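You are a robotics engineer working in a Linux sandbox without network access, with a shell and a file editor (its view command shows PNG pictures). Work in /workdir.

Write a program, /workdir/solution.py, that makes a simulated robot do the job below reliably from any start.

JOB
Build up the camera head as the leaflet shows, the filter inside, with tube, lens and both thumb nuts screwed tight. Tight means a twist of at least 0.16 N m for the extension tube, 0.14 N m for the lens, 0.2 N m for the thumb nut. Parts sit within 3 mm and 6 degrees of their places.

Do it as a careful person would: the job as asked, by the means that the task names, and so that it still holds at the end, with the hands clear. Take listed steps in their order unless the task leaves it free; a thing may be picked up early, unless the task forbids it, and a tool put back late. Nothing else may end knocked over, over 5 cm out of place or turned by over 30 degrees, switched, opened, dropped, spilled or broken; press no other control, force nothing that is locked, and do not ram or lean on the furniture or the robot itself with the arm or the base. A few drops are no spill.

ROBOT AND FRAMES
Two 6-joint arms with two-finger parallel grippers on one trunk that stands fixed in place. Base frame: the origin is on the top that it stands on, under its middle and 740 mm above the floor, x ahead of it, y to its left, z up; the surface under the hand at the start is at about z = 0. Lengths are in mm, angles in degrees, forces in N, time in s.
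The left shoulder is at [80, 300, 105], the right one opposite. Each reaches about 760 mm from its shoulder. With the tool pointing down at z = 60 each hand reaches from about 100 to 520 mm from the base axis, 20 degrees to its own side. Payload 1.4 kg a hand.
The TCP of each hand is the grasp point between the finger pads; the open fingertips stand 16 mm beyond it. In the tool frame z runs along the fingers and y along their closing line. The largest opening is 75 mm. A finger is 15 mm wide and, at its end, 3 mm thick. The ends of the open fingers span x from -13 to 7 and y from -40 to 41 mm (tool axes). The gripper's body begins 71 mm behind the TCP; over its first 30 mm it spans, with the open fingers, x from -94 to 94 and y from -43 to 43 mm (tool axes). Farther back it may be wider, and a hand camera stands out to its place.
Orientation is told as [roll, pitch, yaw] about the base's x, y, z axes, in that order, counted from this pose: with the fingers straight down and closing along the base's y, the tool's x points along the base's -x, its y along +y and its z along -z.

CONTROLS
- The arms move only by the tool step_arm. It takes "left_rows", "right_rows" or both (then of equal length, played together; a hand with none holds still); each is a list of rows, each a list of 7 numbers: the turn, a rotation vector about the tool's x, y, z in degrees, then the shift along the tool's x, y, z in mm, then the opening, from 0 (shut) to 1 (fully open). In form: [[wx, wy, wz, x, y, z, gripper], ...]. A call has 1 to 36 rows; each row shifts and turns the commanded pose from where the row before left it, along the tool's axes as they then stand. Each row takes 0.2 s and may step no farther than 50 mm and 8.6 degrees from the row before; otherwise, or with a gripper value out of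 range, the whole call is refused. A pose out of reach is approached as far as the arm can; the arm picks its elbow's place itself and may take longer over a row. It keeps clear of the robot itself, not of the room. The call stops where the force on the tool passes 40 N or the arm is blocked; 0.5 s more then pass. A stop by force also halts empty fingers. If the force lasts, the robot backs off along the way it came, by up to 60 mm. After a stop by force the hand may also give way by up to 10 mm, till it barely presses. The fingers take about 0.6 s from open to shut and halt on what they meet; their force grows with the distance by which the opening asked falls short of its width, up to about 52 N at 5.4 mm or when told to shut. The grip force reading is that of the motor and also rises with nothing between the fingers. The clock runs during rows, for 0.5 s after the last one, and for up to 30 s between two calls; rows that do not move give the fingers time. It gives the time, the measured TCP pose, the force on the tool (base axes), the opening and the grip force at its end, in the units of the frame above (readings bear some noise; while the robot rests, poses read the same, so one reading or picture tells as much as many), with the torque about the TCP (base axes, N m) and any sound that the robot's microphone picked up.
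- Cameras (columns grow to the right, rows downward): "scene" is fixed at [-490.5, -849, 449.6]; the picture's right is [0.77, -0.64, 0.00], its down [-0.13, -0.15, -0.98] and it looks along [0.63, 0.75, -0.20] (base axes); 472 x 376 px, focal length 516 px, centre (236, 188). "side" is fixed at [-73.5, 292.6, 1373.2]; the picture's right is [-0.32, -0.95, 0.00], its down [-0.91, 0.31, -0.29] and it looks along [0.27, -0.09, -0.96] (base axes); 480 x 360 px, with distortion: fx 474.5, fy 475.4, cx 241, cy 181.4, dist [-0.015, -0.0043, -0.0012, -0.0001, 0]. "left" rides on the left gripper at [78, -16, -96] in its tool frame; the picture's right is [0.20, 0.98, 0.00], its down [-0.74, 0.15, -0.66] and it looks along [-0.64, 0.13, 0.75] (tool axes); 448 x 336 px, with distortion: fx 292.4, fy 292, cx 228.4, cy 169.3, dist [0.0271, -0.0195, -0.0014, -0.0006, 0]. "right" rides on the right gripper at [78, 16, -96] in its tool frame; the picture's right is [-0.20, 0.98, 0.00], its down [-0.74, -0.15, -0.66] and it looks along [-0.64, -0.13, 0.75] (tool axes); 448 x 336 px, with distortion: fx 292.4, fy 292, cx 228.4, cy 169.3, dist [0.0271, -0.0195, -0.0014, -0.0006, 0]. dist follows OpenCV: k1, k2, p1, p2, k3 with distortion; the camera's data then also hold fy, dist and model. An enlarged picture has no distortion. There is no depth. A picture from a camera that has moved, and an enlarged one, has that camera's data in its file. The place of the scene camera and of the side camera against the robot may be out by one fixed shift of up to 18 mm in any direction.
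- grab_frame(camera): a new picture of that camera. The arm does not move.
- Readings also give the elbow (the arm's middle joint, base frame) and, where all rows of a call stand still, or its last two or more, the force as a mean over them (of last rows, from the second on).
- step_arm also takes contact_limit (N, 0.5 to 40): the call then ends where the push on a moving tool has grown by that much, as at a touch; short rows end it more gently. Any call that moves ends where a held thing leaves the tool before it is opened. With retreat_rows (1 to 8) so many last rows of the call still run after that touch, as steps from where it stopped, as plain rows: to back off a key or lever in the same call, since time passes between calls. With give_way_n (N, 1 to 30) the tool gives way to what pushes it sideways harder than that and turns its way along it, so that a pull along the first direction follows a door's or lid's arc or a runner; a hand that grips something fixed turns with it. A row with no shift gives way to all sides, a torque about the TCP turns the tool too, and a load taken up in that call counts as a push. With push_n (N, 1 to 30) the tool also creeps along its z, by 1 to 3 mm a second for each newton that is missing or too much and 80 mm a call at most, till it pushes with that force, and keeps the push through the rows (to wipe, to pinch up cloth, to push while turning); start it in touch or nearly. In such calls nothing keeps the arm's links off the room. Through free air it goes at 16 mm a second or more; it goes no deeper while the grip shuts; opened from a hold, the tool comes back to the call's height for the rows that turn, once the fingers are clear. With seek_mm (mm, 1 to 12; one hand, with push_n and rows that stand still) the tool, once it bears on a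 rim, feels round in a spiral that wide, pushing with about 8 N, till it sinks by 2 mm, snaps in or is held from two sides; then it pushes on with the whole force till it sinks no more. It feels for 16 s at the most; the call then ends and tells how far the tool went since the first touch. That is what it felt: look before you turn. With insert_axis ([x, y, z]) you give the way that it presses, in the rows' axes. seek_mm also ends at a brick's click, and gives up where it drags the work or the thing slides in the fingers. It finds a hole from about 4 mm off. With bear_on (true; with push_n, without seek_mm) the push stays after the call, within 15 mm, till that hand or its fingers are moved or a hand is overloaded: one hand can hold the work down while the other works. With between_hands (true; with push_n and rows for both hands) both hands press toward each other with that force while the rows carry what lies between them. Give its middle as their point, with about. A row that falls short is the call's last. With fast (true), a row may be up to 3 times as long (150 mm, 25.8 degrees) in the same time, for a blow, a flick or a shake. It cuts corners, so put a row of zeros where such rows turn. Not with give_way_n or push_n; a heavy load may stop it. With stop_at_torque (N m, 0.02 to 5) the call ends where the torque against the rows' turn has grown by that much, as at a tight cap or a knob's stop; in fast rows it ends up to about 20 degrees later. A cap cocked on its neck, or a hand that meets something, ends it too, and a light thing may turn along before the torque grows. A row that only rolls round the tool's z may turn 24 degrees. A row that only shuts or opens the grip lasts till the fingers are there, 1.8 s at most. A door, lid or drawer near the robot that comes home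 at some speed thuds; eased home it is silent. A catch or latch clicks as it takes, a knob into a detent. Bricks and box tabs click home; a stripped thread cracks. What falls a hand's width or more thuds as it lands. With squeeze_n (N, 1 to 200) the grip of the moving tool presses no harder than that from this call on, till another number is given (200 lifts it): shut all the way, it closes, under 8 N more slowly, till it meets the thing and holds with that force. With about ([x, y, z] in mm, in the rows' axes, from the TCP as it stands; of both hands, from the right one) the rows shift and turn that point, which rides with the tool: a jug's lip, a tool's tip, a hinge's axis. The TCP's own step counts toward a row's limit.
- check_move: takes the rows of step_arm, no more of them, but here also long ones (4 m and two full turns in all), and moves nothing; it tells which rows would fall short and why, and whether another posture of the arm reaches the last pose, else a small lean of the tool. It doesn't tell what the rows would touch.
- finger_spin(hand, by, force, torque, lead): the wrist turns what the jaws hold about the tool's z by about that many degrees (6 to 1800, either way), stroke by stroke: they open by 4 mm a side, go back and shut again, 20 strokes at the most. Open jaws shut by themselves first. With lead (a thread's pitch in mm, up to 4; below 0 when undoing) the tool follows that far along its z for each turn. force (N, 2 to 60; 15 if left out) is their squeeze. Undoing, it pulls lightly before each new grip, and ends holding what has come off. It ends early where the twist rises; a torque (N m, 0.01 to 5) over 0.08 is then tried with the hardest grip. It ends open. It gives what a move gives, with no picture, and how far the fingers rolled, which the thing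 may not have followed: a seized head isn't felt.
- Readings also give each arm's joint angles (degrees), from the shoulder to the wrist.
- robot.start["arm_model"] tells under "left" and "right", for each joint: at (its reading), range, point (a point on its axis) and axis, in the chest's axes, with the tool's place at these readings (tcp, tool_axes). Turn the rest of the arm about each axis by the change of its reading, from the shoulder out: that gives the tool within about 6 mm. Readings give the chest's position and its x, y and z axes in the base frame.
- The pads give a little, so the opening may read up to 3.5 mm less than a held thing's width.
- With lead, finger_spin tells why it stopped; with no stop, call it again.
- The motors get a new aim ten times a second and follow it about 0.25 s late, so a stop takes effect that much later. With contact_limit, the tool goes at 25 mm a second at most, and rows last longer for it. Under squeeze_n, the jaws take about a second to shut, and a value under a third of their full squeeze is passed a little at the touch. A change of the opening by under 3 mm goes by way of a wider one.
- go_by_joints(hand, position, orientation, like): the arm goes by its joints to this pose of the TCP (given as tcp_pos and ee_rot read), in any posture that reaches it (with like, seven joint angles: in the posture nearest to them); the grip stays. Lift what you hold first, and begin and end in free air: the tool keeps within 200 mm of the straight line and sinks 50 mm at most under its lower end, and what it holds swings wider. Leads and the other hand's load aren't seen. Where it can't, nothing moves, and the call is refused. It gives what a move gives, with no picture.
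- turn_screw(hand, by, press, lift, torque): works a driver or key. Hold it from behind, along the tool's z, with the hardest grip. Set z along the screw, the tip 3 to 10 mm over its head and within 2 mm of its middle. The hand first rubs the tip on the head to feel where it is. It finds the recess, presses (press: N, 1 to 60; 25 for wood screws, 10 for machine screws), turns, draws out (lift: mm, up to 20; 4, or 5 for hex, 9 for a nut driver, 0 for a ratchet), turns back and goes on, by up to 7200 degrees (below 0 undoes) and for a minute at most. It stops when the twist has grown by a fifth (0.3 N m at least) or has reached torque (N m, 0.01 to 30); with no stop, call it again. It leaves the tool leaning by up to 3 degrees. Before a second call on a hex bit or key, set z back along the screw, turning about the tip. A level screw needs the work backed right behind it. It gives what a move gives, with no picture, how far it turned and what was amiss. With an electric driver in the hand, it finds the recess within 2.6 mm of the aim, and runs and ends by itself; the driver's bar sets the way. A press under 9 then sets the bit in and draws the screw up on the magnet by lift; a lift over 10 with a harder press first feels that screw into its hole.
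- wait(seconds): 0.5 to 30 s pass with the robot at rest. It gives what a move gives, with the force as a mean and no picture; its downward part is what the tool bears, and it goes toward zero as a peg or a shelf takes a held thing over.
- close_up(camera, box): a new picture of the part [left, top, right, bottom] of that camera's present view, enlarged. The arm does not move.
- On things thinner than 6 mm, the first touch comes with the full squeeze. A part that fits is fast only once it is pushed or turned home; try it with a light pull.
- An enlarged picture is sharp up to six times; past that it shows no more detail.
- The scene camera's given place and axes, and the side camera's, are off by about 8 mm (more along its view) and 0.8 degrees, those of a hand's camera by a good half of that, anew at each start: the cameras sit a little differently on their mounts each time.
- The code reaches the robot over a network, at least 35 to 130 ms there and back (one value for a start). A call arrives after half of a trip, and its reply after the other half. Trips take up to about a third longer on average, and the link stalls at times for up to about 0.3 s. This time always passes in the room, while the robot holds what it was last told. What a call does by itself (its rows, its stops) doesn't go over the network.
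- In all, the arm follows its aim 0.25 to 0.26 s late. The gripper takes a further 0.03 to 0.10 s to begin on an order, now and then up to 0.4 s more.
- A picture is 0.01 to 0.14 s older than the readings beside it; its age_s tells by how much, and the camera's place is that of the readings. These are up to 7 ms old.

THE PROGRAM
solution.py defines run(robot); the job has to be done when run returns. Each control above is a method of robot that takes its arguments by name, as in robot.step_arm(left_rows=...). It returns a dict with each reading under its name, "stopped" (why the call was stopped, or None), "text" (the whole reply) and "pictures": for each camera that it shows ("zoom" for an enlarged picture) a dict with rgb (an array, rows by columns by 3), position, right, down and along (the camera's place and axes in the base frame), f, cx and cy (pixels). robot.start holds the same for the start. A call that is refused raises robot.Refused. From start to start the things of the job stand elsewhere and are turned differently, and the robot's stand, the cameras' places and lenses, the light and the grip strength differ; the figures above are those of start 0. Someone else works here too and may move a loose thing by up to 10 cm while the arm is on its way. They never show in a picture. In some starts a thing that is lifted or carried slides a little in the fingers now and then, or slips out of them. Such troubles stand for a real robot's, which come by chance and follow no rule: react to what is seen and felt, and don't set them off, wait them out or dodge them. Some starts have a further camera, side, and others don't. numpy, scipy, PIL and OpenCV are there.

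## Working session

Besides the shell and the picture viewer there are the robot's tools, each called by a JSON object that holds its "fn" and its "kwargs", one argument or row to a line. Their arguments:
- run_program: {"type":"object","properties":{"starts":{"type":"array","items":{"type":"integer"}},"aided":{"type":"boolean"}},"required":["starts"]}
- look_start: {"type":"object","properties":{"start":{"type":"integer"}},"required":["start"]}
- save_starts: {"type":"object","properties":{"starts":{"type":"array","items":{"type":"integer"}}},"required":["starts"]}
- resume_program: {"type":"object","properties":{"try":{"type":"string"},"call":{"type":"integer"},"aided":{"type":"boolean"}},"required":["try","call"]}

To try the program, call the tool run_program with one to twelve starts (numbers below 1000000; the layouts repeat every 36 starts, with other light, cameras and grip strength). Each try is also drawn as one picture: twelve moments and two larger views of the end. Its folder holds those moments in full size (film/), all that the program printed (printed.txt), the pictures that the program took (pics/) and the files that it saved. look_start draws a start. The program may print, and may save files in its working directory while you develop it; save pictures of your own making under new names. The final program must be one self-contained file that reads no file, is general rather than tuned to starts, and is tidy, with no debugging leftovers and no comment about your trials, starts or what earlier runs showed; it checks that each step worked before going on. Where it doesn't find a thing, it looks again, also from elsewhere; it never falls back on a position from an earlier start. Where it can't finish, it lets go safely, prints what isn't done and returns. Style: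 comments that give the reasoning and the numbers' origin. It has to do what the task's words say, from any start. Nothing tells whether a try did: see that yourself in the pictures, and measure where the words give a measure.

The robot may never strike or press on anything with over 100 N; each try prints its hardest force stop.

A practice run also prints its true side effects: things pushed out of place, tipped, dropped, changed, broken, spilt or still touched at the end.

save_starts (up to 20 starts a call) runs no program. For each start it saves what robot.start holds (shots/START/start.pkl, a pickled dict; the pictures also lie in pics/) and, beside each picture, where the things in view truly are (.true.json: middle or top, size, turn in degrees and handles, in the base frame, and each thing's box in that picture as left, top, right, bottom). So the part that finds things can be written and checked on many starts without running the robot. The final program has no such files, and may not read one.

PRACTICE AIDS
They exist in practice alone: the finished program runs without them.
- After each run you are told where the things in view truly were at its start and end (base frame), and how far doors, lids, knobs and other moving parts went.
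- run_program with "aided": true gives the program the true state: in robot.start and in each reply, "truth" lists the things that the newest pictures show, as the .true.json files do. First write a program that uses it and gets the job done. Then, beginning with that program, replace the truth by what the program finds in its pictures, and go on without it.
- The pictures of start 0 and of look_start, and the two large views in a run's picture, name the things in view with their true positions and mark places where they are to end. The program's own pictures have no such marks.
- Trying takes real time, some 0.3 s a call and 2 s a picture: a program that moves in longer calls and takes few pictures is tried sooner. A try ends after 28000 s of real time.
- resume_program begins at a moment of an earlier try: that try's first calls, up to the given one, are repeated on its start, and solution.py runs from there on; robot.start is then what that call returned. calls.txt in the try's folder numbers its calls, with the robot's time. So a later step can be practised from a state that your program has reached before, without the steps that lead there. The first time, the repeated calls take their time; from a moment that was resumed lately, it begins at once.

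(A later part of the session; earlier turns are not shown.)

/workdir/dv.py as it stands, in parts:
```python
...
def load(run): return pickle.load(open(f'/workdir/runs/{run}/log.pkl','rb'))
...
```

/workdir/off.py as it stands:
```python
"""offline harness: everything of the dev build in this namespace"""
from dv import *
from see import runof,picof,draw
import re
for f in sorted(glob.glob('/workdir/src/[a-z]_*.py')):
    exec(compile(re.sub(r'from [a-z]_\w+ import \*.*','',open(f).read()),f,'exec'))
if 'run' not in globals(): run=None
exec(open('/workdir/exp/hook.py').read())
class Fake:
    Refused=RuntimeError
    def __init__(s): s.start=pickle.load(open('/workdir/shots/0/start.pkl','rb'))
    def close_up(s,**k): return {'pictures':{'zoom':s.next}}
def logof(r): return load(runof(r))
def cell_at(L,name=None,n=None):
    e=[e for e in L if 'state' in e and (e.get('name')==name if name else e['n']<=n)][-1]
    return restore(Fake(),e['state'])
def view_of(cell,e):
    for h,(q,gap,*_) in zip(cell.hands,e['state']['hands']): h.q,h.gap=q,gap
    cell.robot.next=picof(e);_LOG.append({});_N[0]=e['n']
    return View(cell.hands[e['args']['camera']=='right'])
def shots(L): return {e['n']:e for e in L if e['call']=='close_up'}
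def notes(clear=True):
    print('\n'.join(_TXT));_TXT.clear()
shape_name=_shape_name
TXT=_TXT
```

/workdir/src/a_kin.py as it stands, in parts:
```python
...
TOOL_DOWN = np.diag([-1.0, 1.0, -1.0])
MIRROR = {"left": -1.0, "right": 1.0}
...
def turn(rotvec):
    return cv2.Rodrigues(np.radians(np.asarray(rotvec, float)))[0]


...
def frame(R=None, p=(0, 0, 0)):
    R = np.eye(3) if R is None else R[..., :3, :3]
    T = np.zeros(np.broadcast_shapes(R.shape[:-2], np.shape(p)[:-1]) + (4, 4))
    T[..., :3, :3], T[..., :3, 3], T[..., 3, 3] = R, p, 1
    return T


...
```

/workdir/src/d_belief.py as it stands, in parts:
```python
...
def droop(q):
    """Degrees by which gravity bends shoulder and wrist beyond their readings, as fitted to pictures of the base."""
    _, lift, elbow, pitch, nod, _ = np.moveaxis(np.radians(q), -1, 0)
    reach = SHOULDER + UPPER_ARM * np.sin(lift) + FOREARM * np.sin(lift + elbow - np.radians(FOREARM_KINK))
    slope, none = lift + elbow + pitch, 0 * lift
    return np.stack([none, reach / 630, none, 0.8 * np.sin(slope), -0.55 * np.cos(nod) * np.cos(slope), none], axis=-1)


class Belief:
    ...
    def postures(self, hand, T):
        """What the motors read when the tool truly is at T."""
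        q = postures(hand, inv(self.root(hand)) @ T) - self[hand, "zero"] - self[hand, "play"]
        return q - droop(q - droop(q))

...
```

{"fn": "run_program", "kwargs": {
  "starts": [0,2,9]
}}

```text
start 0: the program ran to its end; ended at 290 s after 182 calls; force stops 0; side effects: none; picture: runs/014_start0/film.png
truly, at the start (base frame, mm): red filter middle [424.0, 453.0, 5.0], turned 92.0 degrees; ring light middle [384.0, -29.0, 8.0], turned 4.0 degrees; spacer middle [386.0, 175.0, 28.0], turned -169.0 degrees; spacer middle [289.0, 167.0, 28.0], turned -17.0 degrees; extension tube middle [182.0, 167.0, 9.0], turned -65.0 degrees; lens middle [492.0, 167.0, 19.0], turned 1.0 degrees; thumb nut middle [233.0, 32.0, 8.0], turned 79.0 degrees; thumb nut middle [300.0, 58.0, 8.0], turned 128.0 degrees; optics board middle [370.0, 320.0, 11.0], turned -90.0 degrees; light rest middle [361.0, -108.0, 6.0], turned -120.0 degrees; leaflet middle [646.0, 62.0, 133.0], turned -97.0 degrees
truly, at the end (base frame, mm): red filter middle [307.0, 144.0, 5.0], turned 105.0 degrees; ring light middle [384.0, -29.0, 8.0], turned 4.0 degrees; spacer middle [386.0, 175.0, 28.0], turned -169.0 degrees; spacer middle [289.0, 167.0, 28.0], turned -17.0 degrees; extension tube middle [182.0, 167.0, 9.0], turned -65.0 degrees; lens middle [492.0, 167.0, 19.0], turned 1.0 degrees; thumb nut middle [233.0, 32.0, 8.0], turned 79.0 degrees; thumb nut middle [300.0, 58.0, 8.0], turned 128.0 degrees; light rest middle [361.0, -108.0, 6.0], turned -120.0 degrees; optics board middle [370.0, 320.0, 11.0], turned -90.0 degrees; leaflet middle [646.0, 62.0, 133.0], turned -97.0 degrees
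Traceback (most recent call last):
  File "solution.py", line 1442, in run
    try: _run(_Rec(robot))
         ~~~~^^^^^^^^^^^^^
  File "solution.py", line 1379, in run
    hand.line(shifted(hand.pose,30*UP),GENTLE)
    ~~~~~~~~~^^^^^^^^^^^^^^^^^^^^^^^^^^^^^^^^^
  File "solution.py", line 739, in line
    return self.glide(self.postures(np.array([blend(here, T, s) for s in np.linspace(0.1, 1, 10)])), speed)
           ~~~~~~~~~~^^^^^^^^^^^^^^^^^^^^^^^^^^^^^^^^^^^^^^^^^^^^^^^^^^^^^^^^^^^^^^^^^^^^^^^^^^^^^^^^^^^^^^
  File "solution.py", line 731, in glide
    raise Trouble(f"a pose is out of the {self.name} arm's reach")
<run_path>.Trouble: a pose is out of the left arm's reach

[182 289s] end real 218.39 cpu 25.44

start 2: the program ran to its end; ended at 321 s after 190 calls; force stops 0; side effects: ch tube is still touched; picture: runs/014_start2/film.png
truly, at the start (base frame, mm): red filter middle [347.0, -135.0, 5.0], turned 41.0 degrees; ring light middle [207.0, -416.0, 8.0], turned -51.0 degrees; spacer middle [413.0, 107.0, 34.0], turned 140.0 degrees; spacer middle [260.0, -8.0, 28.0], turned -13.0 degrees; extension tube middle [430.0, -145.0, 9.0], turned -80.0 degrees; lens middle [491.0, 257.0, 19.0], turned -115.0 degrees; thumb nut middle [207.0, 102.0, 8.0], turned -70.0 degrees; thumb nut middle [213.0, -374.0, 8.0], turned -150.0 degrees; light rest middle [410.0, -270.0, 6.0], turned -90.0 degrees; optics board middle [370.0, 170.0, 11.0], turned -90.0 degrees; box of nitrile gloves middle [690.0, 480.0, 33.0], turned -86.0 degrees; leaflet middle [667.0, 11.0, 133.0], turned -95.0 degrees
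truly, at the end (base frame, mm): red filter middle [371.0, -50.0, 59.0], turned -96.0 degrees; ring light middle [207.0, -416.0, 8.0], turned -51.0 degrees; spacer middle [413.0, 107.0, 34.0], turned 140.0 degrees; spacer middle [260.0, -8.0, 28.0], turned -13.0 degrees; extension tube middle [369.0, -50.0, 72.0], turned 47.0 degrees; lens middle [491.0, 257.0, 19.0], turned -115.0 degrees; thumb nut middle [207.0, 102.0, 8.0], turned -70.0 degrees; thumb nut middle [213.0, -374.0, 8.0], turned -150.0 degrees; optics board middle [370.0, 170.0, 11.0], turned -90.0 degrees; light rest middle [410.0, -270.0, 6.0], turned -90.0 degrees; leaflet middle [667.0, 11.0, 133.0], turned -95.0 degrees
[190 321s] end real 217.99 cpu 26.00

start 9: the program ran to its end; ended at 341 s after 209 calls; force stops 0; side effects: ch tube is still touched; picture: runs/014_start9/film.png
truly, at the start (base frame, mm): red filter middle [158.0, 148.0, 5.0], turned -63.0 degrees; ring light middle [231.0, -230.0, 8.0], turned -19.0 degrees; spacer middle [509.0, 84.0, 28.0], turned 20.0 degrees; spacer middle [358.0, 344.0, 28.0], turned 38.0 degrees; extension tube middle [208.0, 11.0, 9.0], turned -82.0 degrees; lens middle [339.0, 39.0, 19.0], turned -9.0 degrees; thumb nut middle [479.0, -112.0, 8.0], turned -42.0 degrees; thumb nut middle [278.0, -14.0, 8.0], turned -157.0 degrees; light rest middle [410.0, -270.0, 6.0], turned -90.0 degrees; optics board middle [370.0, 170.0, 11.0], turned -90.0 degrees; leaflet middle [646.0, -61.0, 133.0], turned -94.0 degrees; box of nitrile gloves middle [690.0, 480.0, 33.0], turned -86.0 degrees
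truly, at the end (base frame, mm): red filter middle [370.0, -50.0, 59.0], turned -59.0 degrees; ring light middle [231.0, -230.0, 8.0], turned -19.0 degrees; spacer middle [509.0, 84.0, 28.0], turned 20.0 degrees; spacer middle [358.0, 344.0, 28.0], turned 38.0 degrees; extension tube middle [370.0, -50.0, 71.0], turned 21.0 degrees; lens middle [339.0, 39.0, 19.0], turned -9.0 degrees; thumb nut middle [479.0, -112.0, 8.0], turned -42.0 degrees; thumb nut middle [278.0, -14.0, 8.0], turned -157.0 degrees; light rest middle [410.0, -270.0, 6.0], turned -90.0 degrees; optics board middle [370.0, 170.0, 11.0], turned -90.0 degrees; leaflet middle [646.0, -61.0, 133.0], turned -94.0 degrees
[209 340s] end real 238.14 cpu 29.49
```

```bash
cd /workdir && cat > nt <<'EOF'
#!/bin/bash
# nt run pattern count : notes from the first match on, shortened
grep -m1 -A${3:-60} -E "$2" /workdir/runs/$1/notes.txt | sed -E 's/^\[([0-9]+) [0-9]+s\] */\1 /; s/fit [0-9]+ (l|r)[a-z]+ /\1 /; s/ +/ /g; s/\[ /[/g; s/ \]/]/g; s/\| learn True chi/c/; s/\| learn False chi/REFUSED c/; s/np.float64//g' | cut -c1-${4:-170}
EOF
chmod +x nt; ./nt 014_start0 "CHECKPOINT found" 40; echo; ./nt 014_start2 "CHECKPOINT found" 75
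```

```text
81 CHECKPOINT found
81 plans [(2.76), None]
81 plan left lean 0.00 [-26.01 38.09 77.77 63.14 92. 34.69] [40.28 19.29 93.51 66.4 91.15 -97.65]
83 l FILTER 0.97 191 at [415.5 468.1 -2.6] tilt 0.42 moved [-0.5 0.3 -0.5]
85 l FILTER 0.91 315 at [415.4 468.1 -2.5] tilt 0.38 moved [-0. 0.1 0.1]
85 settle [-0.21 1.57 -5.02] 0.58
86 settle [0.34 0.45 -3.99] 0.60
87 settle [-0.06 0.52 -3.99] 0.61
88 settle [-0.1 0.5 -3.89] 0.61
89 settle [-0.1 0.5 -3.99] 0.61
90 settle [-0.1 0.5 -3.89] 0.61
91 settle [-0.14 0.48 -3.79] 0.61
92 settle [0.13 0.62 -3.99] 0.61
95 l FILTER 0.90 335 at [415.9 467.6 -2.8] tilt 0.26 moved [0.4 -0.5 -0.3]
95 settle [-0.16 -0.97 -6.05] 0.55
96 settle [-0.2 -0.5 -5.66] 0.51
97 settle [-1.19 -1.22 -3.45] 0.59
98 settle [0.56 -0.33 -2.88] 0.11
99 settle [-0.2 -0.18 -1.98] 0.30
100 settle [0.17 -0.07 -1.99] 0.16
101 settle [0.05 -0.34 -1.78] 0.23
102 settle [0.09 -0.11 -1.89] 0.16
106 FEEL taken [-0.1 0.6 -2.3] [0.04 -0.05 0.01] gap 23.20 25.70 aim-q [0.23 -0.68 -1.1 0.99 -0.04 0.51]
107 l FILTER 0.86 263 at [416.4 466.7 38.8] tilt 0.30 moved [-0.2 -0.5 -1.4] c 1
107 held [-0.26 -0.15 -0. 0.58 -0.1 1.17]
111 r BASE 0.76 316 at [373.5 113.1 -0.6] tilt 0.29 moved [-0.1 1. -0.6] c 3
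113 l BASE 0.81 186 at [373.5 112.1 -0.9] tilt 0.08 moved [0.1 0.1 -0.9] c 1
114 l FILTER 0.86 273 at [369.1 113.1 81.] tilt 0.14 moved [0.1 -0. -0.1] c 1
115 r FILTER 0.98 34 at [368.1 120. 80.2] tilt 1.10 moved [-1. 7. -0.8] c 3
115 OFFER miss [4.01 -1.12 -17.94] tilt 0.20
115 settle [4.01 -1.12 -17.94] 0.31
116 settle [4.94 -2.03 -17.94] 0.46
117 settle [4.98 -1.63 -19.2] 0.53
118 settle [5.04 -2.15 -18.28] 0.58
119 settle [5.68 -2.3 -18.29] 0.70
120 settle [5.06 -2. -18.48] 0.48
121 settle [4.52 -1.79 -19.86] 0.56
122 settle [4.62 -1.89 -18.75] 0.56
124 l BASE 0.82 186 at [373.4 112.9 0.6] tilt 0.04 moved [0.2 0.5 0.6] c 2
125 l FILTER 0.86 273 at [367.8 114.4 80.4] tilt 0.31 moved [-0.1 -0.2 -0.3] c 2
126 r FILTER 0.96 29 at [368. 113.8 81.6] tilt 2.15 moved [0.1 -0.8 1.]

86 CHECKPOINT found
86 plans [None, (2.38)]
86 plan right lean 5.00 [18.85 15.82 112.59 52.87 84.61 102.22] [45.91 25.59 85.92 69.3 94.01 -102.09]
88 r FILTER 0.96 117 at [351.9 -126.7 -0.8] tilt 0.00 moved [-0. 0.4 -0.8]
90 r FILTER 0.90 147 at [351.6 -126.9 -1.9] tilt 0.19 moved [-0.2 -0.2 -1.1]
90 settle [0.47 1. -3.38] 0.42
91 settle [-1.29 0.31 -3.01] 0.66
92 settle [-0.39 0.76 -1.67] 0.40
94 r FILTER 0.84 140 at [351.2 -127.7 -2.8] tilt 1.37 moved [-0.4 -0.8 -0.9]
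94 settle [0.4 -0.32 -3.76] 0.12
95 settle [-1.07 -0.67 -3.2] 0.37
96 settle [0.36 -0.08 -2.14] 0.13
97 settle [-0.42 -0.24 -2.27] 0.19
98 settle [-0.3 -0.19 -2.17] 0.19
99 settle [-0.21 -0.16 -1.97] 0.19
100 settle [-0.6 0.02 -1.88] 0.18
101 settle [-0.6 0.02 -1.88] 0.18
105 FEEL taken [0. 0.9 -2.4] [0. -0.07 -0.04] gap 23.10 22.10 aim-q [-0.11 -0.71 -1.02 0.48 -0.19 -0.33]
106 r FILTER 0.86 250 at [349.8 -128.5 40.5] tilt 0.52 moved [-0.2 0.2 -0.1] c 0
106 held [0.11 -0.41 0.01 0.19 -0.11 0.12]
110 l BASE 0.81 313 at [370.1 -43.6 -0.8] tilt 0.39 moved [-1.7 -2. -0.8] c 5
112 r BASE 0.87 226 at [372.7 -41.1 -1.3] tilt 0.17 moved [1. 0.4 -1.3] c 4
113 r FILTER 0.87 264 at [369.3 -42.7 70.5] tilt 0.22 moved [0.1 -0.1 0.2] c 0
114 l FILTER 0.89 65 at [368.5 -47.4 68.9] tilt 0.48 moved [-0.7 -4.8 -1.5] c 6
114 OFFER miss [2.25 1.09 -7.13] tilt 0.30
114 settle [2.26 1.09 -7.13] 0.33
115 settle [1.11 1.22 -2.21] 0.29
116 settle [0.43 0.18 -2.16] 0.55
117 settle [0.43 0.18 -2.06] 0.55
118 settle [0.43 0.18 -2.06] 0.55
119 settle [0.43 0.18 -2.06] 0.55
120 settle [0.31 -0.04 -1.98] 0.65
121 settle [-0.23 0.39 -2.07] 0.61
123 r BASE 0.86 219 at [372. -41.7 -0.] tilt 0.20 moved [0.4 0.3 -0.] c 1
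124 r FILTER 0.86 265 at [371. -41.3 65.4] tilt 0.65 moved [0.1 -0.1 0.1] c 1
125 l FILTER 0.85 64 at [370.2 -42.8 64.3] tilt 2.08 moved [-0.7 -1.6 -1.] c 6
125 OFFER miss [0.7 -0.71 -1.65] tilt 0.72
125 settle [0.7 -0.71 -1.65] 0.73
126 settle [0.16 -0.25 -1.45] 0.62
127 settle [0.19 -0.22 -1.55] 0.62
128 settle [0.19 -0.21 -1.55] 0.62
129 settle [0.19 -0.21 -1.55] 0.62
130 settle [0.14 -0.27 -1.55] 0.62
131 settle [0.14 -0.27 -1.45] 0.62
132 settle [0.14 -0.27 -1.45] 0.62
134 r BASE 0.84 217 at [371.7 -41.9 -0.1] tilt 0.10 moved [-0. 0.1 -0.1] c 0
135 r FILTER 0.87 265 at [371.6 -41.8 65.2] tilt 0.55 moved [0. -0. 0.1] c 0
136 l FILTER 0.83 76 at [371.5 -41.9 64.7] tilt 2.27 moved [-0.1 -0.1 -0.4] c 7
136 OFFER miss [0.1 -0.24 -1.43] tilt 0.64
136 CHECKPOINT offered filter
137 FEEL [-1.7 -2.1 -0.3] [0.03 -0.01 -0.01] gap 23.10 21.90 aim-q [0. 0.53 -0.12 -0. 0.46 -0.]
139 FEEL [-0.2 0.7 1.6] [-0.03 0.04 -0.03] gap 23.10 22.20 aim-q [0. 0.7 -0.21 0.06 0. -0.]
140 r FILTER 0.88 265 at [371.6 -41.9 65.] tilt 0.58 moved [0. -0. 0.1] c 0
141 l FILTER 0.83 84 at [371.9 -42.4 64.5] tilt 1.68 moved [0.3 -0.5 -0.4] c 8
141 AT [0.15 0.17 64.93] 0.70
143 FEEL [0.5 -0.3 0.3] [-0.02 0.04 -0.06] gap 23.10 22.40 aim-q [-0. 0.64 -0.16 -0.07 0.06 -0.]
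144 r FILTER 0.88 264 at [372.7 -40.7 64.7] tilt 0.96 moved [0.1 -0. 0.1] c 1
145 l FILTER 0.82 79 at [372.7 -40.7 64.7] tilt 2.44 moved [0.1 0. 0.1] c 7
145 AT [1.28 -0.74 64.62] 1.00
148 l BASE 0.84 271 at [371.7 -42.4 -0.6] tilt 0.35 moved [-0.3 -0.3 -0.6] c 7
149 l FILTER 0.34 152 at [371.1 -37.1 65.5] tilt 5.03 moved [-1.5 3.7 0.9]
149 AT [1.19 -1.08 64.62] 1.00
150 r BASE 0.82 226 at [372.2 -42. 0.3] tilt 0.27 moved [0.6 0. 0.3] c 4
151 r FILTER 0.98 188 at [372.4 -42.6 54.8] tilt 0.16 moved [-0.3 -1.8 -9.8]
151 AT [-0.52 -0.83 54.85] 0.20
155 plans [(2.05), (2.9)]
155 plan right lean 10.00 [20.29 33.48 83.76 60.8 98.77 68.21] [38.82 30.07 75.96 68.34 82.6 -38.59]
158 r TUBE 0.91 226 at [436.2 -136.6 -0.7] tilt 0.27 moved [-0.1 -2.3 -0.]
160 r TUBE 0.90 348 at [435.3 -135.4 -0.4] tilt 0.18 moved [-0.8 1.1 0.3]
160 settle [-0.42 2.32 -3.54] 0.63
161 settle [0.75 1.59 -2.79] 0.36
162 settle [-0.48 -0.44 -2.63] 0.92
163 settle [-0.64 1.09 -2.44] 0.74
165 r TUBE 0.89 380 at [435.1 -135.1 -0.4] tilt 0.06 moved [-0.2 0.4 -0.]
165 settle [0.43 1.8 -4.77] 0.64
166 settle [-0.41 0.83 -4.08] 0.90
```

```bash
cd /workdir && cat > aq.py <<'EOF'
from off import *
L=logof(sys.argv[1]);h=sys.argv[2];lo,hi=map(int,sys.argv[3].split(':'))
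def rd(r): return postures(h,frame(Rotation.from_euler("xyz", r[h+"_ee_rot"], degrees=True).as_matrix() @ TOOL_DOWN,r[h+'_tcp_pos']))
aim=None;q0=0
for e in L:
    if e['call']=='go_by_joints' and e['args']['hand']==h: aim=frame(Rotation.from_euler("xyz",e['args']['orientation'], degrees=True).as_matrix() @ TOOL_DOWN,e['args']['position'])
    if aim is None and 'state' in e and sys.argv[-1]=='r': aim=e['state']['hands'][h=='right'][2]
    if e['call']=='step_arm' and h+'_rows' in e['args'] and aim is not None:
        for r in e['args'][h+'_rows']: aim=aim@frame(turn(r[:3]),r[3:6])
        r=e['reply'];q=rd(r)
        if lo<=e['n']<=hi: print(e['n'],len(e['args'][h+'_rows']),'dq',(q-q0).round(1),'aim-q',postures(h,aim)-q,'F',np.array(r[h+'_force']).round(),r['text'].split('\n')[0][:100] if '-t' in sys.argv else '')
        q0=q
EOF
python3 aq.py 014_start0 left 0:122 | sed -E 's/ +/ /g'; python3 - <<'EOF'
from dv import *
L=load('014_start0')
print([e for e in L if e['n']==112][0]['reply']['text'])
EOF
```

```text
3 23 dq [ -0.3 -35.4 86.2 83.9 85. 95.2] aim-q [-0.03 -0.33 0.23 -0.26 -0.39 0.26] F [ 2. -1. 3.] 
9 4 dq [ 0.7 0.5 -0.3 0.1 0. -0.3] aim-q [-0.11 0.16 -0.47 0.38 -0.16 -0.41] F [ 1. -1. -2.] 
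10 9 dq [-35. -0.8 0.4 -0.1 0.1 0.3] aim-q [-0.73 0.01 0.09 0.12 -0.53 -0.34] F [ 2. -1. 3.] 
12 9 dq [34.2 0.4 -0.1 0.1 -1.3 -1.2] aim-q [ 0.66 0.56 -0.85 0.37 0.75 0.48] F [-1. 1. -3.] 
14 9 dq [34.8 0.2 -0.5 0. 0.7 0.9] aim-q [ 0.89 0.35 -0.31 -0.12 0.8 0.55] F [ 0. 2. -2.] 
16 9 dq [37.4 0.4 0.1 -0.1 1.8 1.4] aim-q [-1.52 -0.08 0.61 -0.31 -1. -0.83] F [ 2. 2. -0.] 
18 14 dq [-70.9 -1. 0.7 0.3 -1. -1. ] aim-q [-1.22 -0.05 -0.04 0.2 -0.79 -0.77] F [ 1. -0. 2.] 
29 36 dq [ 82.2 18.7 39.5 -15.6 59.9 -136.3] aim-q [ 0.48 0.42 0.11 -0.16 0.74 0.12] F [ 1. -1. 1.] 
31 10 dq [-60. -19.9 -3.6 -14.1 -59.5 -69.7] aim-q [ 0.16 -0.45 -0.69 -0.41 -0.3 -0.18] F [-1. -2. -1.] 
33 11 dq [ 25.6 44.7 -33.8 18.6 23.4 70.5] aim-q [-0.03 0.75 -0.7 0.6 0.53 0.09] F [-4. 5. -5.] 
35 27 dq [-10.5 -58. 46.6 -28.8 -13.1 137.1] aim-q [ 0.09 -0.2 0.66 -0.91 -0.17 0.85] F [-0. -1. 2.] 
37 7 dq [-39.7 11.2 -4. 5.1 -43.4 -16.5] aim-q [-0.31 0.9 -0.86 0.64 -0.39 -0.53] F [-0. -2. 1.] 
39 10 dq [ -7.2 30.3 -24.5 25.3 -7.9 -66.1] aim-q [-0.18 0.62 -1.05 0.93 -0.49 -0.52] F [-4. -2. -4.] 
41 9 dq [45.4 -5.4 -9.7 -4.1 48. 52.8] aim-q [ 0.47 -0.51 -0.94 -0.28 0.82 0.51] F [ 2. 0. -1.] 
43 13 dq [-37.6 -21.3 -10.7 13. -8.6 27.3] aim-q [ 0.55 -0.3 -0.7 0.81 0.33 1.11] F [ 1. -1. -2.] 
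60 20 dq [ 48.5 0.3 44.6 -13.3 6.6 -62.4] aim-q [-0.21 0.08 0.48 -0.71 0.31 -0.75] F [ 2. -1. 2.] 
63 7 dq [-18.4 20.5 -16.1 -5.1 0.3 0.3] aim-q [ 0.04 0.31 -0.3 -0.47 0.37 0.45] F [-1. -1. -0.] 
66 13 dq [ -3.5 13.2 -10.5 -2.5 1.3 -70.1] aim-q [-0.43 0.83 -0.78 -0.7 0.28 -0.78] F [-3. 1. -2.] 
69 11 dq [-44.6 10. -5.7 -4.3 0.7 -1. ] aim-q [-0.13 0.49 -0.16 -1.05 0.16 -0.19] F [-2. -2. -1.] 
72 12 dq [ 39.7 15.6 -23.5 7.1 -1. -0.6] aim-q [-0.09 1.28 -1.44 0.85 -0.35 -0.41] F [-5. 2. -2.] 
75 13 dq [ 29.2 -26.5 34.8 -7.8 -0.4 1.4] aim-q [ 0.24 -0.59 0.25 -0.28 -0.07 0.18] F [ 2. -2. 1.] 
78 5 dq [12.4 -4.3 3.7 0.3 0.4 0.2] aim-q [-0.24 -0.85 0.58 0.55 0.25 -0.24] F [ 3. -3. 1.] 
81 32 dq [-64.2 -28.8 -27.8 26.2 -8.3 131.7] aim-q [ 1.31 -0.38 -0.27 0.31 0.81 1.58] F [ 2. -2. -2.] 
82 16 dq [-24.3 71. -15.9 -11.5 8. -58.9] aim-q [-0.37 1.16 -0.45 -0.51 0.56 -0.71] F [-2. -2. 0.] 
84 8 dq [-0.1 1. 6.7 -7.2 0.1 -0.3] aim-q [-0.35 1.25 0.05 -0.43 0.5 -0.5 ] F [-0. -0. 1.] 
86 4 dq [ 0.2 0.1 0. -0.1 0.4 0. ] aim-q [-0.12 0.89 -0.14 -0.67 0.42 0.04] F [-1. -1. 1.] 
87 4 dq [-0.1 0. -0. -0. -0.1 0. ] aim-q [-0.02 0.85 -0.09 -0.64 0.08 0.02] F [-1. -1. 2.] 
88 4 dq [ 0. 0. -0. -0. 0. 0.] aim-q [-0.04 0.86 -0.12 -0.6 -0. -0. ] F [-4. -3. 0.] 
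89 3 dq [ 0. -0. -0. 0. 0. 0.] aim-q [-0.04 0.87 -0.1 -0.62 0. -0. ] F [-1. -1. 2.] 
90 4 dq [ 0. 0. 0. -0. 0. 0.] aim-q [-0.04 0.87 -0.14 -0.58 0. -0. ] F [-1. -1. -0.] 
91 3 dq [-0. 0. -0. -0. -0. -0.] aim-q [-0.03 0.85 -0.12 -0.58 0. 0.01] F [-1. -1. 0.] 
92 3 dq [-0.1 -0.1 0.1 -0. 0. 0. ] aim-q [ 0.05 0.93 -0.21 0.01 -0. -0.01] F [-2. -2. 0.] 
93 4 dq [ 0. 0.2 -0.3 -0.1 -0. -0.1] aim-q [ 0.01 0.65 0.14 -0.56 0.03 0.05] F [-2. -2. 1.] 
94 6 dq [-0.2 0.5 1.2 -1.5 -0.1 -0. ] aim-q [-0.22 0.94 0.52 -0.62 -0.48 -0.48] F [ 0. -1. 1.] 
96 5 dq [ 0.1 0. 0.1 -0.1 -0.1 0.1] aim-q [ 0.05 1.21 -0.21 -0.5 -0.47 0.01] F [-2. -0. 0.] 
97 4 dq [ 0. 0.3 -0. -0.4 0.1 0. ] aim-q [ 0.02 0.84 -0.11 -0.22 -0.06 -0.02] F [-2. -1. 1.] 
98 3 dq [ 0.1 0.1 0. 0.4 0. -0. ] aim-q [-0.03 0.76 -0.17 0.19 -0.02 0.02] F [ 0. -0. 0.] 
99 3 dq [ 0.1 -0. 0.2 -0.4 -0.1 -0. ] aim-q [-0.12 0.74 -0.34 -0.22 -0.44 0.03] F [ 0. -1. 1.] 
100 2 dq [-0. 0.1 -0.1 0.2 0. 0.1] aim-q [-0.07 0.54 -0.04 -0.17 -0.03 -0.04] F [-0. -2. -0.] 
101 2 dq [ 0. -0. 0.1 -0.1 0.1 0. ] aim-q [-0.09 0.61 -0.19 -0.39 -0.06 -0.06] F [-1. -2. -1.] 
102 2 dq [-0. 0. -0.1 0.1 -0.1 -0. ] aim-q [-0.04 0.52 -0.03 -0.12 0.06 -0.01] F [-2. -1. 0.] 
103 2 dq [ 0. -0. 0. -0.1 0.1 0. ] aim-q [-0.05 0.6 -0.16 -0.39 -0.06 -0.02] F [-2. -1. 0.] 
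104 2 dq [ 0.1 0. -0. 0. -0. -0. ] aim-q [-0.13 0.57 -0.11 -0.41 -0.06 0.01] F [-1. -1. 0.] 
105 8 dq [ 0.1 -1.2 -7.3 8.8 -0. 0. ] aim-q [ 0.13 -0.75 -1.04 0.87 -0.06 0.49] F [-2. -2. -3.] 
108 36 dq [ 48.1 -23.5 11.6 1.4 -0.9 -96.2] aim-q [ 0.31 -1.35 1.12 -0.18 0.02 -0.51] F [ 4. -1. 0.] 
109 18 dq [ 18.3 4.9 5.9 0.2 -0.2 -36.4] aim-q [ 0.1 0.94 -0.21 0. -0.01 -0.1 ] F [-1. 1. 0.] 
112 7 dq [-0.1 0.1 0.4 -0.5 0.1 0.2] aim-q [-0.4 1.11 2.24 -3.38 0.65 0.65] F [-1. 1. 0.] 
116 5 dq [ 0. 0. -0. 0.3 0. 0.1] aim-q [-0.47 1.36 3.08 -4.59 0.48 0.37] F [-0. 1. 1.] 
117 5 dq [-0.1 0. -0.4 0.3 -0.1 -0.2] aim-q [-0.36 1.33 3.43 -4.92 0.58 -0.17] F [-0. 0. 2.] 
118 5 dq [ 0.1 0. 0.2 -0.1 0.1 0.1] aim-q [-0.48 1.31 3.23 -4.79 0.47 0.45] F [ 2. -1. 1.] 
119 5 dq [-0. -0. 0. 0.1 -0.1 -0. ] aim-q [-0.43 1.33 3.21 -4.91 0.56 0.5 ] F [ 0. -1. 2.] 
120 5 dq [ 0.1 0. -0. -0.2 0.1 0.4] aim-q [-0.57 1.33 3.25 -4.73 0.48 0.06] F [-0. 0. 1.] 
121 5 dq [-0.2 0. -0.3 0.3 0. -0.6] aim-q [-0.33 1.31 3.59 -5.04 0.48 -0.2 ] F [-1. -1. 2.] 
122 6 dq [ 0.1 -0. 0.3 -0.3 -0. 0.1] aim-q [-0.43 1.33 3.31 -4.79 0.48 0.62] F [-0. -1. 1.] 
clock: 210.4
left_tcp_pos: [365.0, 100.5, 103.9]
left_ee_rot: [0.1, 1.1, -138.2]
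left_force: [-1.4, 0.6, 0.5]
left_torque: [-0.05, 0.06, -0.04]
left_finger_gap: 23.2
left_grip_force: 25.2
left_joint angles: [40.5, 18.3, 0.0, 88.3, 73.2, 91.1, -97.6]
left_elbow: [138.0, 233.0, 356.0]
left hand out of reach, approached as far as the arm can: row 3 (row 3: the arm would meet the other arm; short by 3.0 mm and 0.0 degrees)
right_tcp_pos: [402.5, -52.9, 141.0]
right_ee_rot: [-26.5, -35.0, 134.2]
right_force: [-0.7, 0.1, 2.3]
right_torque: [-0.06, 0.09, -0.06]
right_finger_gap: 75.0
right_grip_force: 0.1
right_joint angles: [26.3, 13.9, 0.0, 90.6, 55.5, 51.2, -92.3]
right_elbow: [134.9, -263.1, 360.8]
left joints allow a turn about the tool's z of: [20.0, 0.0]
chest position: [0.1, -0.1, 105.1]
chest axes: [[1.0, 0.0, 0.0], [0.0, 1.0, 0.0], [0.0, 0.0, 1.0]]
```

```bash
cd /workdir && cat > t16.py <<'EOF'
from off import *
ser=[]
for run in ('012_start2','012_start9','012_start12','014_start0','011_start7','011_start28'):
  L=logof(run)
  for h in MIRROR:
    def rd(r): return postures(h,frame(Rotation.from_euler("xyz", r[h+"_ee_rot"], degrees=True).as_matrix() @ TOOL_DOWN,r[h+'_tcp_pos']))
    aim=None;D=[];creep=[];last=None
    for e in L:
        if e['call']=='go_by_joints' and e['args']['hand']==h: aim=frame(Rotation.from_euler("xyz",e['args']['orientation'], degrees=True).as_matrix() @ TOOL_DOWN,e['args']['position'])
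        if e['call']=='step_arm' and h+'_rows' not in e['args'] and last is not None: creep.append(rd(e['reply'])-last);last=None
        if e['call']=='step_arm' and h+'_rows' in e['args'] and aim is not None:
            A=[aim]
            for r in e['args'][h+'_rows']: aim=aim@frame(turn(r[:3]),r[3:6]);A.append(aim)
            if 'out of reach' in e['reply']['text']: print(run,h,e['n'],[l for l in e['reply']['text'].split('\n') if 'out of reach' in l][0][55:150]);break
            q=last=rd(e['reply']);Q=postures(h,np.array(A))
            if len(Q)>5: D.append((Q[-1]-Q[-4],Q[-1]-q,droop(q)[[1]*6]*630))
    D=np.array(D);o=[]
    for j in range(6):
        for s in(1,-1):
            m=D[:,0,j]*s>0.5;v=D[m,1,j];o.append(f'{np.median(v):5.2f}±{v.std():.2f}' if len(v) else '-')
        o.append('|')
    print(run[4:],h[0],len(D),*o,np.abs(creep).max(0))
    if len(D)>60:
        i=np.argsort(D[:,2,1]);m=D[i][D[i,0,1]>0.5];n=D[i][D[i,0,1]<-0.5]
        print('     lift+ vs reach',np.polyfit(m[:,2,1]/100-3,m[:,1,1],1),'lift-',np.polyfit(n[:,2,1]/100-3,n[:,1,1],1))
EOF
python3 t16.py; python3 aq.py 014_start9 right 85:150 | sed -E 's/ +/ /g'
```

```text
start2 l 62  0.28±0.27 -0.23±0.13 |  0.76±0.33 -0.52±0.31 |  0.42±0.22 -0.83±0.50 |  0.93±0.42 -0.61±0.38 |  0.51±0.09 -0.43±0.18 |  0.50±0.19 -0.20±0.29 | [0.23 0.06 0.11 0.07 0.19 0.19]
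     lift+ vs reach [0.21 0.66] lift- [-0.2  -0.83]
012_start2 right 270 an: row 14 (row 14: the arm would meet the robot's body; short by 3.0 mm and 5.0 degrees)
start2 r 71  0.33±0.54 -0.27±0.33 |  0.47±0.25 -0.57±0.29 |  0.68±0.31 -0.41±0.26 |  0.57±0.23 -0.51±0.25 |  0.38±0.28 -0.41±0.26 |  0.46±0.37 -0.45±0.37 | [0.08 0.07 0.08 0.11 0.1  0.1 ]
     lift+ vs reach [0.17 0.57] lift- [-0.19 -0.86]
start9 l 76  0.30±0.34 -0.34±0.30 |  0.60±0.32 -0.62±0.30 |  0.52±0.28 -0.43±0.35 |  0.83±0.34 -0.59±0.22 |  0.74±0.19 -0.60±0.29 |  0.61±0.27 -0.40±0.32 | [0.51 0.18 0.11 0.1  0.6  0.31]
     lift+ vs reach [0.17 0.55] lift- [-0.14 -0.71]
start9 r 54  0.23±0.18 -0.40±0.46 |  0.56±0.28 -0.49±0.29 |  0.46±0.22 -0.52±0.30 |  0.69±0.29 -0.47±0.32 |  0.42±0.47 -0.70±0.26 |  0.29±0.20 -0.59±0.21 | [0.58 0.08 0.15 0.09 0.83 0.47]
start12 l 70  0.21±0.71 -0.13±0.35 |  1.15±0.41 -0.07±0.49 | -0.07±0.63 -1.40±0.63 |  0.52±0.58 -0.64±0.48 |  0.44±0.46 -0.56±0.23 |  0.48±0.49 -0.42±0.58 | [0.09 0.05 0.11 0.06 0.13 0.13]
     lift+ vs reach [0.33 1.1 ] lift- [-0.15 -0.16]
start12 r 51 -0.01±0.46 -0.27±0.64 |  0.77±0.32 -0.31±0.36 |  0.68±0.38 -0.66±0.35 |  0.66±0.37 -0.94±0.34 |  0.45±0.25 -0.68±0.28 |  0.31±0.43 -0.54±0.36 | [0.17 0.08 0.12 0.08 0.19 0.19]
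014_start0 left 112 n: row 3 (row 3: the arm would meet the other arm; short by 3.0 mm and 0.0 degrees)
start0 l 29  0.24±0.62 -0.16±0.65 |  0.79±0.30 -0.45±0.33 |  0.48±0.34 -0.70±0.35 |  0.81±0.20 -0.49±0.24 |  0.65±0.12 -0.30±0.29 |  0.68±0.51 -0.52±0.29 | [0.06 0.22 0.04 0.05 0.03 0.07]
014_start0 right 110 an: row 33 (row 33: the arm would meet the other arm; short by 9.0 mm and 4.0 degrees)
start0 r 14 -0.17±0.68 -0.20±0.39 |  0.61±0.35 -0.28±0.17 |  0.33±0.19 -0.66±0.54 |  0.66±0.36 -0.65±0.34 |  0.57±0.41 -0.53±0.15 |  0.49±0.44 -0.19±0.27 | [0.49 0.06 0.03 0.07 0.14 0.14]
start7 l 26  0.14±0.67 -0.27±0.74 |  0.71±0.19 -0.24±0.64 |  0.33±0.27 -0.79±0.29 |  0.54±0.30 -0.58±0.25 |  0.44±0.63 -0.56±0.28 |  0.59±0.63 -0.55±0.18 | [0.08 0.06 0.15 0.08 0.13 0.13]
start7 r 22  0.42±0.45  0.01±0.42 |  0.78±0.31 -0.24±0.14 |  0.19±0.17 -0.84±0.39 |  0.47±0.17 -0.78±0.20 |  0.57±0.17 -0.45±0.22 |  0.52±0.34 -0.37±0.42 | [0.15 0.09 0.08 0.09 0.18 0.08]
start28 l 24  0.16±0.22 -0.30±0.24 |  0.38±0.30 -0.19±0.41 |  0.39±0.26 -0.62±0.20 |  0.69±0.15 -0.61±0.20 |  0.54±0.14 -0.48±0.29 |  0.25±0.23 -0.48±0.30 | [0.15 0.06 0.04 0.02 0.18 0.18]
start28 r 15  0.55±0.56 -1.08±0.47 |  0.67±0.30 -0.38±0.18 |  0.46±0.07 -0.78±0.42 |  0.53±0.34 -0.41±0.20 |  0.42±0.54 -0.47±0.07 |  0.17±0.12 -0.46±0.29 | [0.73 0.1  0.11 0.12 1.24 0.92]
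86 8 dq [ 0. 0.5 7.1 -7.5 -0.1 -0. ] aim-q [ 0.01 1.22 0.03 -0.21 -0.38 -0.64] F [ 0. -0. 2.] 
88 4 dq [-0. 0. -0. 0. 0.1 -0.1] aim-q [-0.02 1. -0.51 0.4 -0.01 -0.49] F [-0. -1. 0.] 
89 4 dq [ 0. 0. 0.3 -0.1 0. 0. ] aim-q [-0.09 0.95 -0.38 0.15 -0.01 0.02] F [2. 2. 1.] 
90 3 dq [-0.1 -0. 0. -0. 0. 0. ] aim-q [ 0. 0.81 -0.17 0.05 -0. 0.01] F [ 0. -0. 1.] 
91 3 dq [ 0. -0.1 0.1 -0. 0. 0. ] aim-q [-0. 0.84 -0.22 0.04 -0. 0.01] F [1. 4. 2.] 
92 3 dq [ 0. 0.1 -0. 0.1 0. 0. ] aim-q [-0.02 0.7 -0.1 -0.09 -0.01 -0.03] F [1. 4. 2.] 
93 3 dq [-0. 0. 0.1 -0. -0. -0.1] aim-q [-0.02 0.68 -0.22 0.01 0.01 0.06] F [1. 1. 1.] 
94 6 dq [ 0.2 0.1 1.6 -1.9 -0. -0. ] aim-q [ 0.03 1.09 0.09 -0.31 -0.42 -0.43] F [-0. -0. 2.] 
96 4 dq [-0.1 0. 0. -0.5 0. 0.1] aim-q [-0.03 1.03 -0.13 -0.24 -0. -0.01] F [-0. 0. 2.] 
97 4 dq [-0.1 0.3 -0.2 0.2 -0.1 0.1] aim-q [-0.1 0.93 -0.72 0.61 -0.26 0.11] F [-2. -4. -1.] 
98 4 dq [ 0.1 0.1 -0.1 0.2 0.1 -0. ] aim-q [-0.03 0.8 -0.01 0.29 -0.07 -0.02] F [ 1. -1. 1.] 
99 4 dq [-0.1 -0.1 0.2 -0.2 -0.1 0. ] aim-q [ 0.06 0.98 -0.36 0.18 0.07 -0.02] F [1. 6. 2.] 
100 4 dq [ 0.1 0.1 -0. 0.1 0.1 0.1] aim-q [-0.02 0.79 -0.08 -0.06 -0.08 -0.11] F [1. 1. 1.] 
101 4 dq [-0. 0. -0. -0. -0. -0.] aim-q [ 0.03 0.78 -0.11 0.03 0.01 -0.01] F [1. 1. 1.] 
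102 3 dq [ 0. -0. 0. -0. 0. 0.] aim-q [ 0.01 0.79 -0.14 0. -0. -0.04] F [1. 2. 1.] 
103 3 dq [ 0. -0. 0.1 -0. 0. 0. ] aim-q [-0.02 0.79 -0.18 0.05 -0. -0.06] F [ 0. -0. 1.] 
104 2 dq [-0. -0. 0.1 -0.1 -0. -0. ] aim-q [ 0. 0.8 -0.28 0.15 -0. -0.04] F [-0. -1. 0.] 
105 8 dq [-0.3 0.3 -9.3 9.6 -0.2 -0.5] aim-q [-0.11 0.08 -1.08 0.96 -0.27 -0.15] F [-1. -4. -3.] 
108 21 dq [-38.4 -16. 16.9 -5.3 -11.4 -48.9] aim-q [-0.18 0.98 -0.16 -0.2 -0.36 -0.25] F [-1. 0. 2.] 
111 7 dq [ 0.3 -0.1 3.2 -3.1 0.1 0.5] aim-q [ 0.14 1.04 -0.2 -0.3 0.12 0.19] F [ 0. -2. 1.] 
115 4 dq [ 0.1 0.5 -0.2 -0.6 0.1 -0.1] aim-q [ 0.32 1.1 -0.68 -0.33 0.25 -0.55] F [-2. -1. -0.] 
116 4 dq [-0. 0. 0.1 0. -0.3 -0.1] aim-q [ 0.32 1.04 -0.73 0.47 -0.17 -0.44] F [-3. -2. -0.] 
117 4 dq [-0.2 -0.1 0.1 -0.1 0. 0. ] aim-q [ 0.07 1.03 -0.24 0.05 -0.01 0.03] F [ 0. -1. 2.] 
118 4 dq [ 0.1 0. 0.4 -0.6 -0. -0. ] aim-q [ 0.02 0.95 -0.53 0.17 0.03 0.08] F [0. 0. 2.] 
119 4 dq [ 0.2 0.2 -0.3 0.5 0.3 0. ] aim-q [ 0.28 0.88 -0.96 0.63 0.36 -0.24] F [-4. -3. -2.] 
120 3 dq [-0.2 -0. 0. -0.2 -0.3 -0.1] aim-q [ 0.08 0.68 -0.16 -0.26 -0.23 0.09] F [0. 0. 2.] 
121 3 dq [ 0.1 -0. 0.3 -0. 0.2 0.1] aim-q [ 0.01 0.66 -0.42 0.48 0.27 -0. ] F [-0. 0. 1.] 
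122 2 dq [-0. 0. 0. -0.4 -0.3 -0. ] aim-q [ 0.04 0.42 -0.15 -0.12 -0.14 0.01] F [1. 1. 2.] 
126 4 dq [ 0.2 -0.1 0.1 0.1 0.5 0.4] aim-q [ 0.26 1.04 -1.59 1.14 0.43 0.13] F [-2. -3. -1.] 
127 2 dq [-0.2 0. 0. -0.5 -0.2 -0.1] aim-q [ 0.06 0.38 -0.16 -0.06 0.15 -0. ] F [1. 1. 2.] 
128 4 dq [ 0.1 0. -0.2 0.6 0.2 -0.3] aim-q [ 0.29 0.97 -1.42 1.1 0.39 -0.44] F [-4. -3. -2.] 
129 2 dq [-0.1 0. 0. -0.1 -0.2 0.1] aim-q [ 0.03 0.46 -0.16 0.13 -0.29 -0.05] F [0. 1. 1.] 
130 2 dq [-0. 0. 0.1 0.1 0.1 -0. ] aim-q [ 0.07 0.4 -0.27 0.36 0.34 -0. ] F [0. 1. 1.] 
131 2 dq [-0. -0.1 0.2 -0.5 -0.1 0.1] aim-q [ 0.1 -0.11 -0.29 -0.07 0.13 -0.07] F [3. 1. 1.] 
132 4 dq [ 0.1 0.1 -0.4 0.6 0.2 -0.3] aim-q [ 0.36 0.97 -1.39 1.01 0.41 -0.27] F [-3. -4. -2.] 
133 2 dq [-0. 0. -0. 0. -0.2 0.1] aim-q [ 0.02 0.46 -0.12 -0.47 -0.33 -0.02] F [-2. -1. -0.] 
137 2 dq [-0.1 0. 0.1 -0.5 -0. 0. ] aim-q [ 0.09 0.46 -0.25 -0.01 0.04 -0.06] F [1. 0. 1.] 
138 4 dq [ 0.1 -0. -0.1 0.5 0.1 0.3] aim-q [ 0.37 0.95 -1.37 0.98 0.55 0.22] F [-4. -3. -2.] 
139 2 dq [-0.1 -0. 0. -0.1 -0. 0. ] aim-q [ 0.05 0.48 -0.17 -0.34 0.01 -0.08] F [-2. -2. 1.] 
140 2 dq [ 0. -0. 0. -0. 0. 0.] aim-q [ 0.05 0.47 -0.15 0.01 -0. -0.07] F [1. 0. 1.] 
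141 2 dq [ 0. 0. 0. -0. 0. 0.] aim-q [ 0.05 0.45 -0.14 0.02 -0. -0.06] F [1. 1. 1.] 
146 3 dq [ 0. 0.1 -0.1 0.1 0. -0. ] aim-q [ 0.04 0.66 -0.16 0.04 -0. -0.06] F [0. 1. 1.] 
150 3 dq [ 0. -0. 0.1 -0. 0. 0. ] aim-q [ 0.03 0.65 -0.12 0.02 -0. -0.07] F [-1. -1. 1.] 
```

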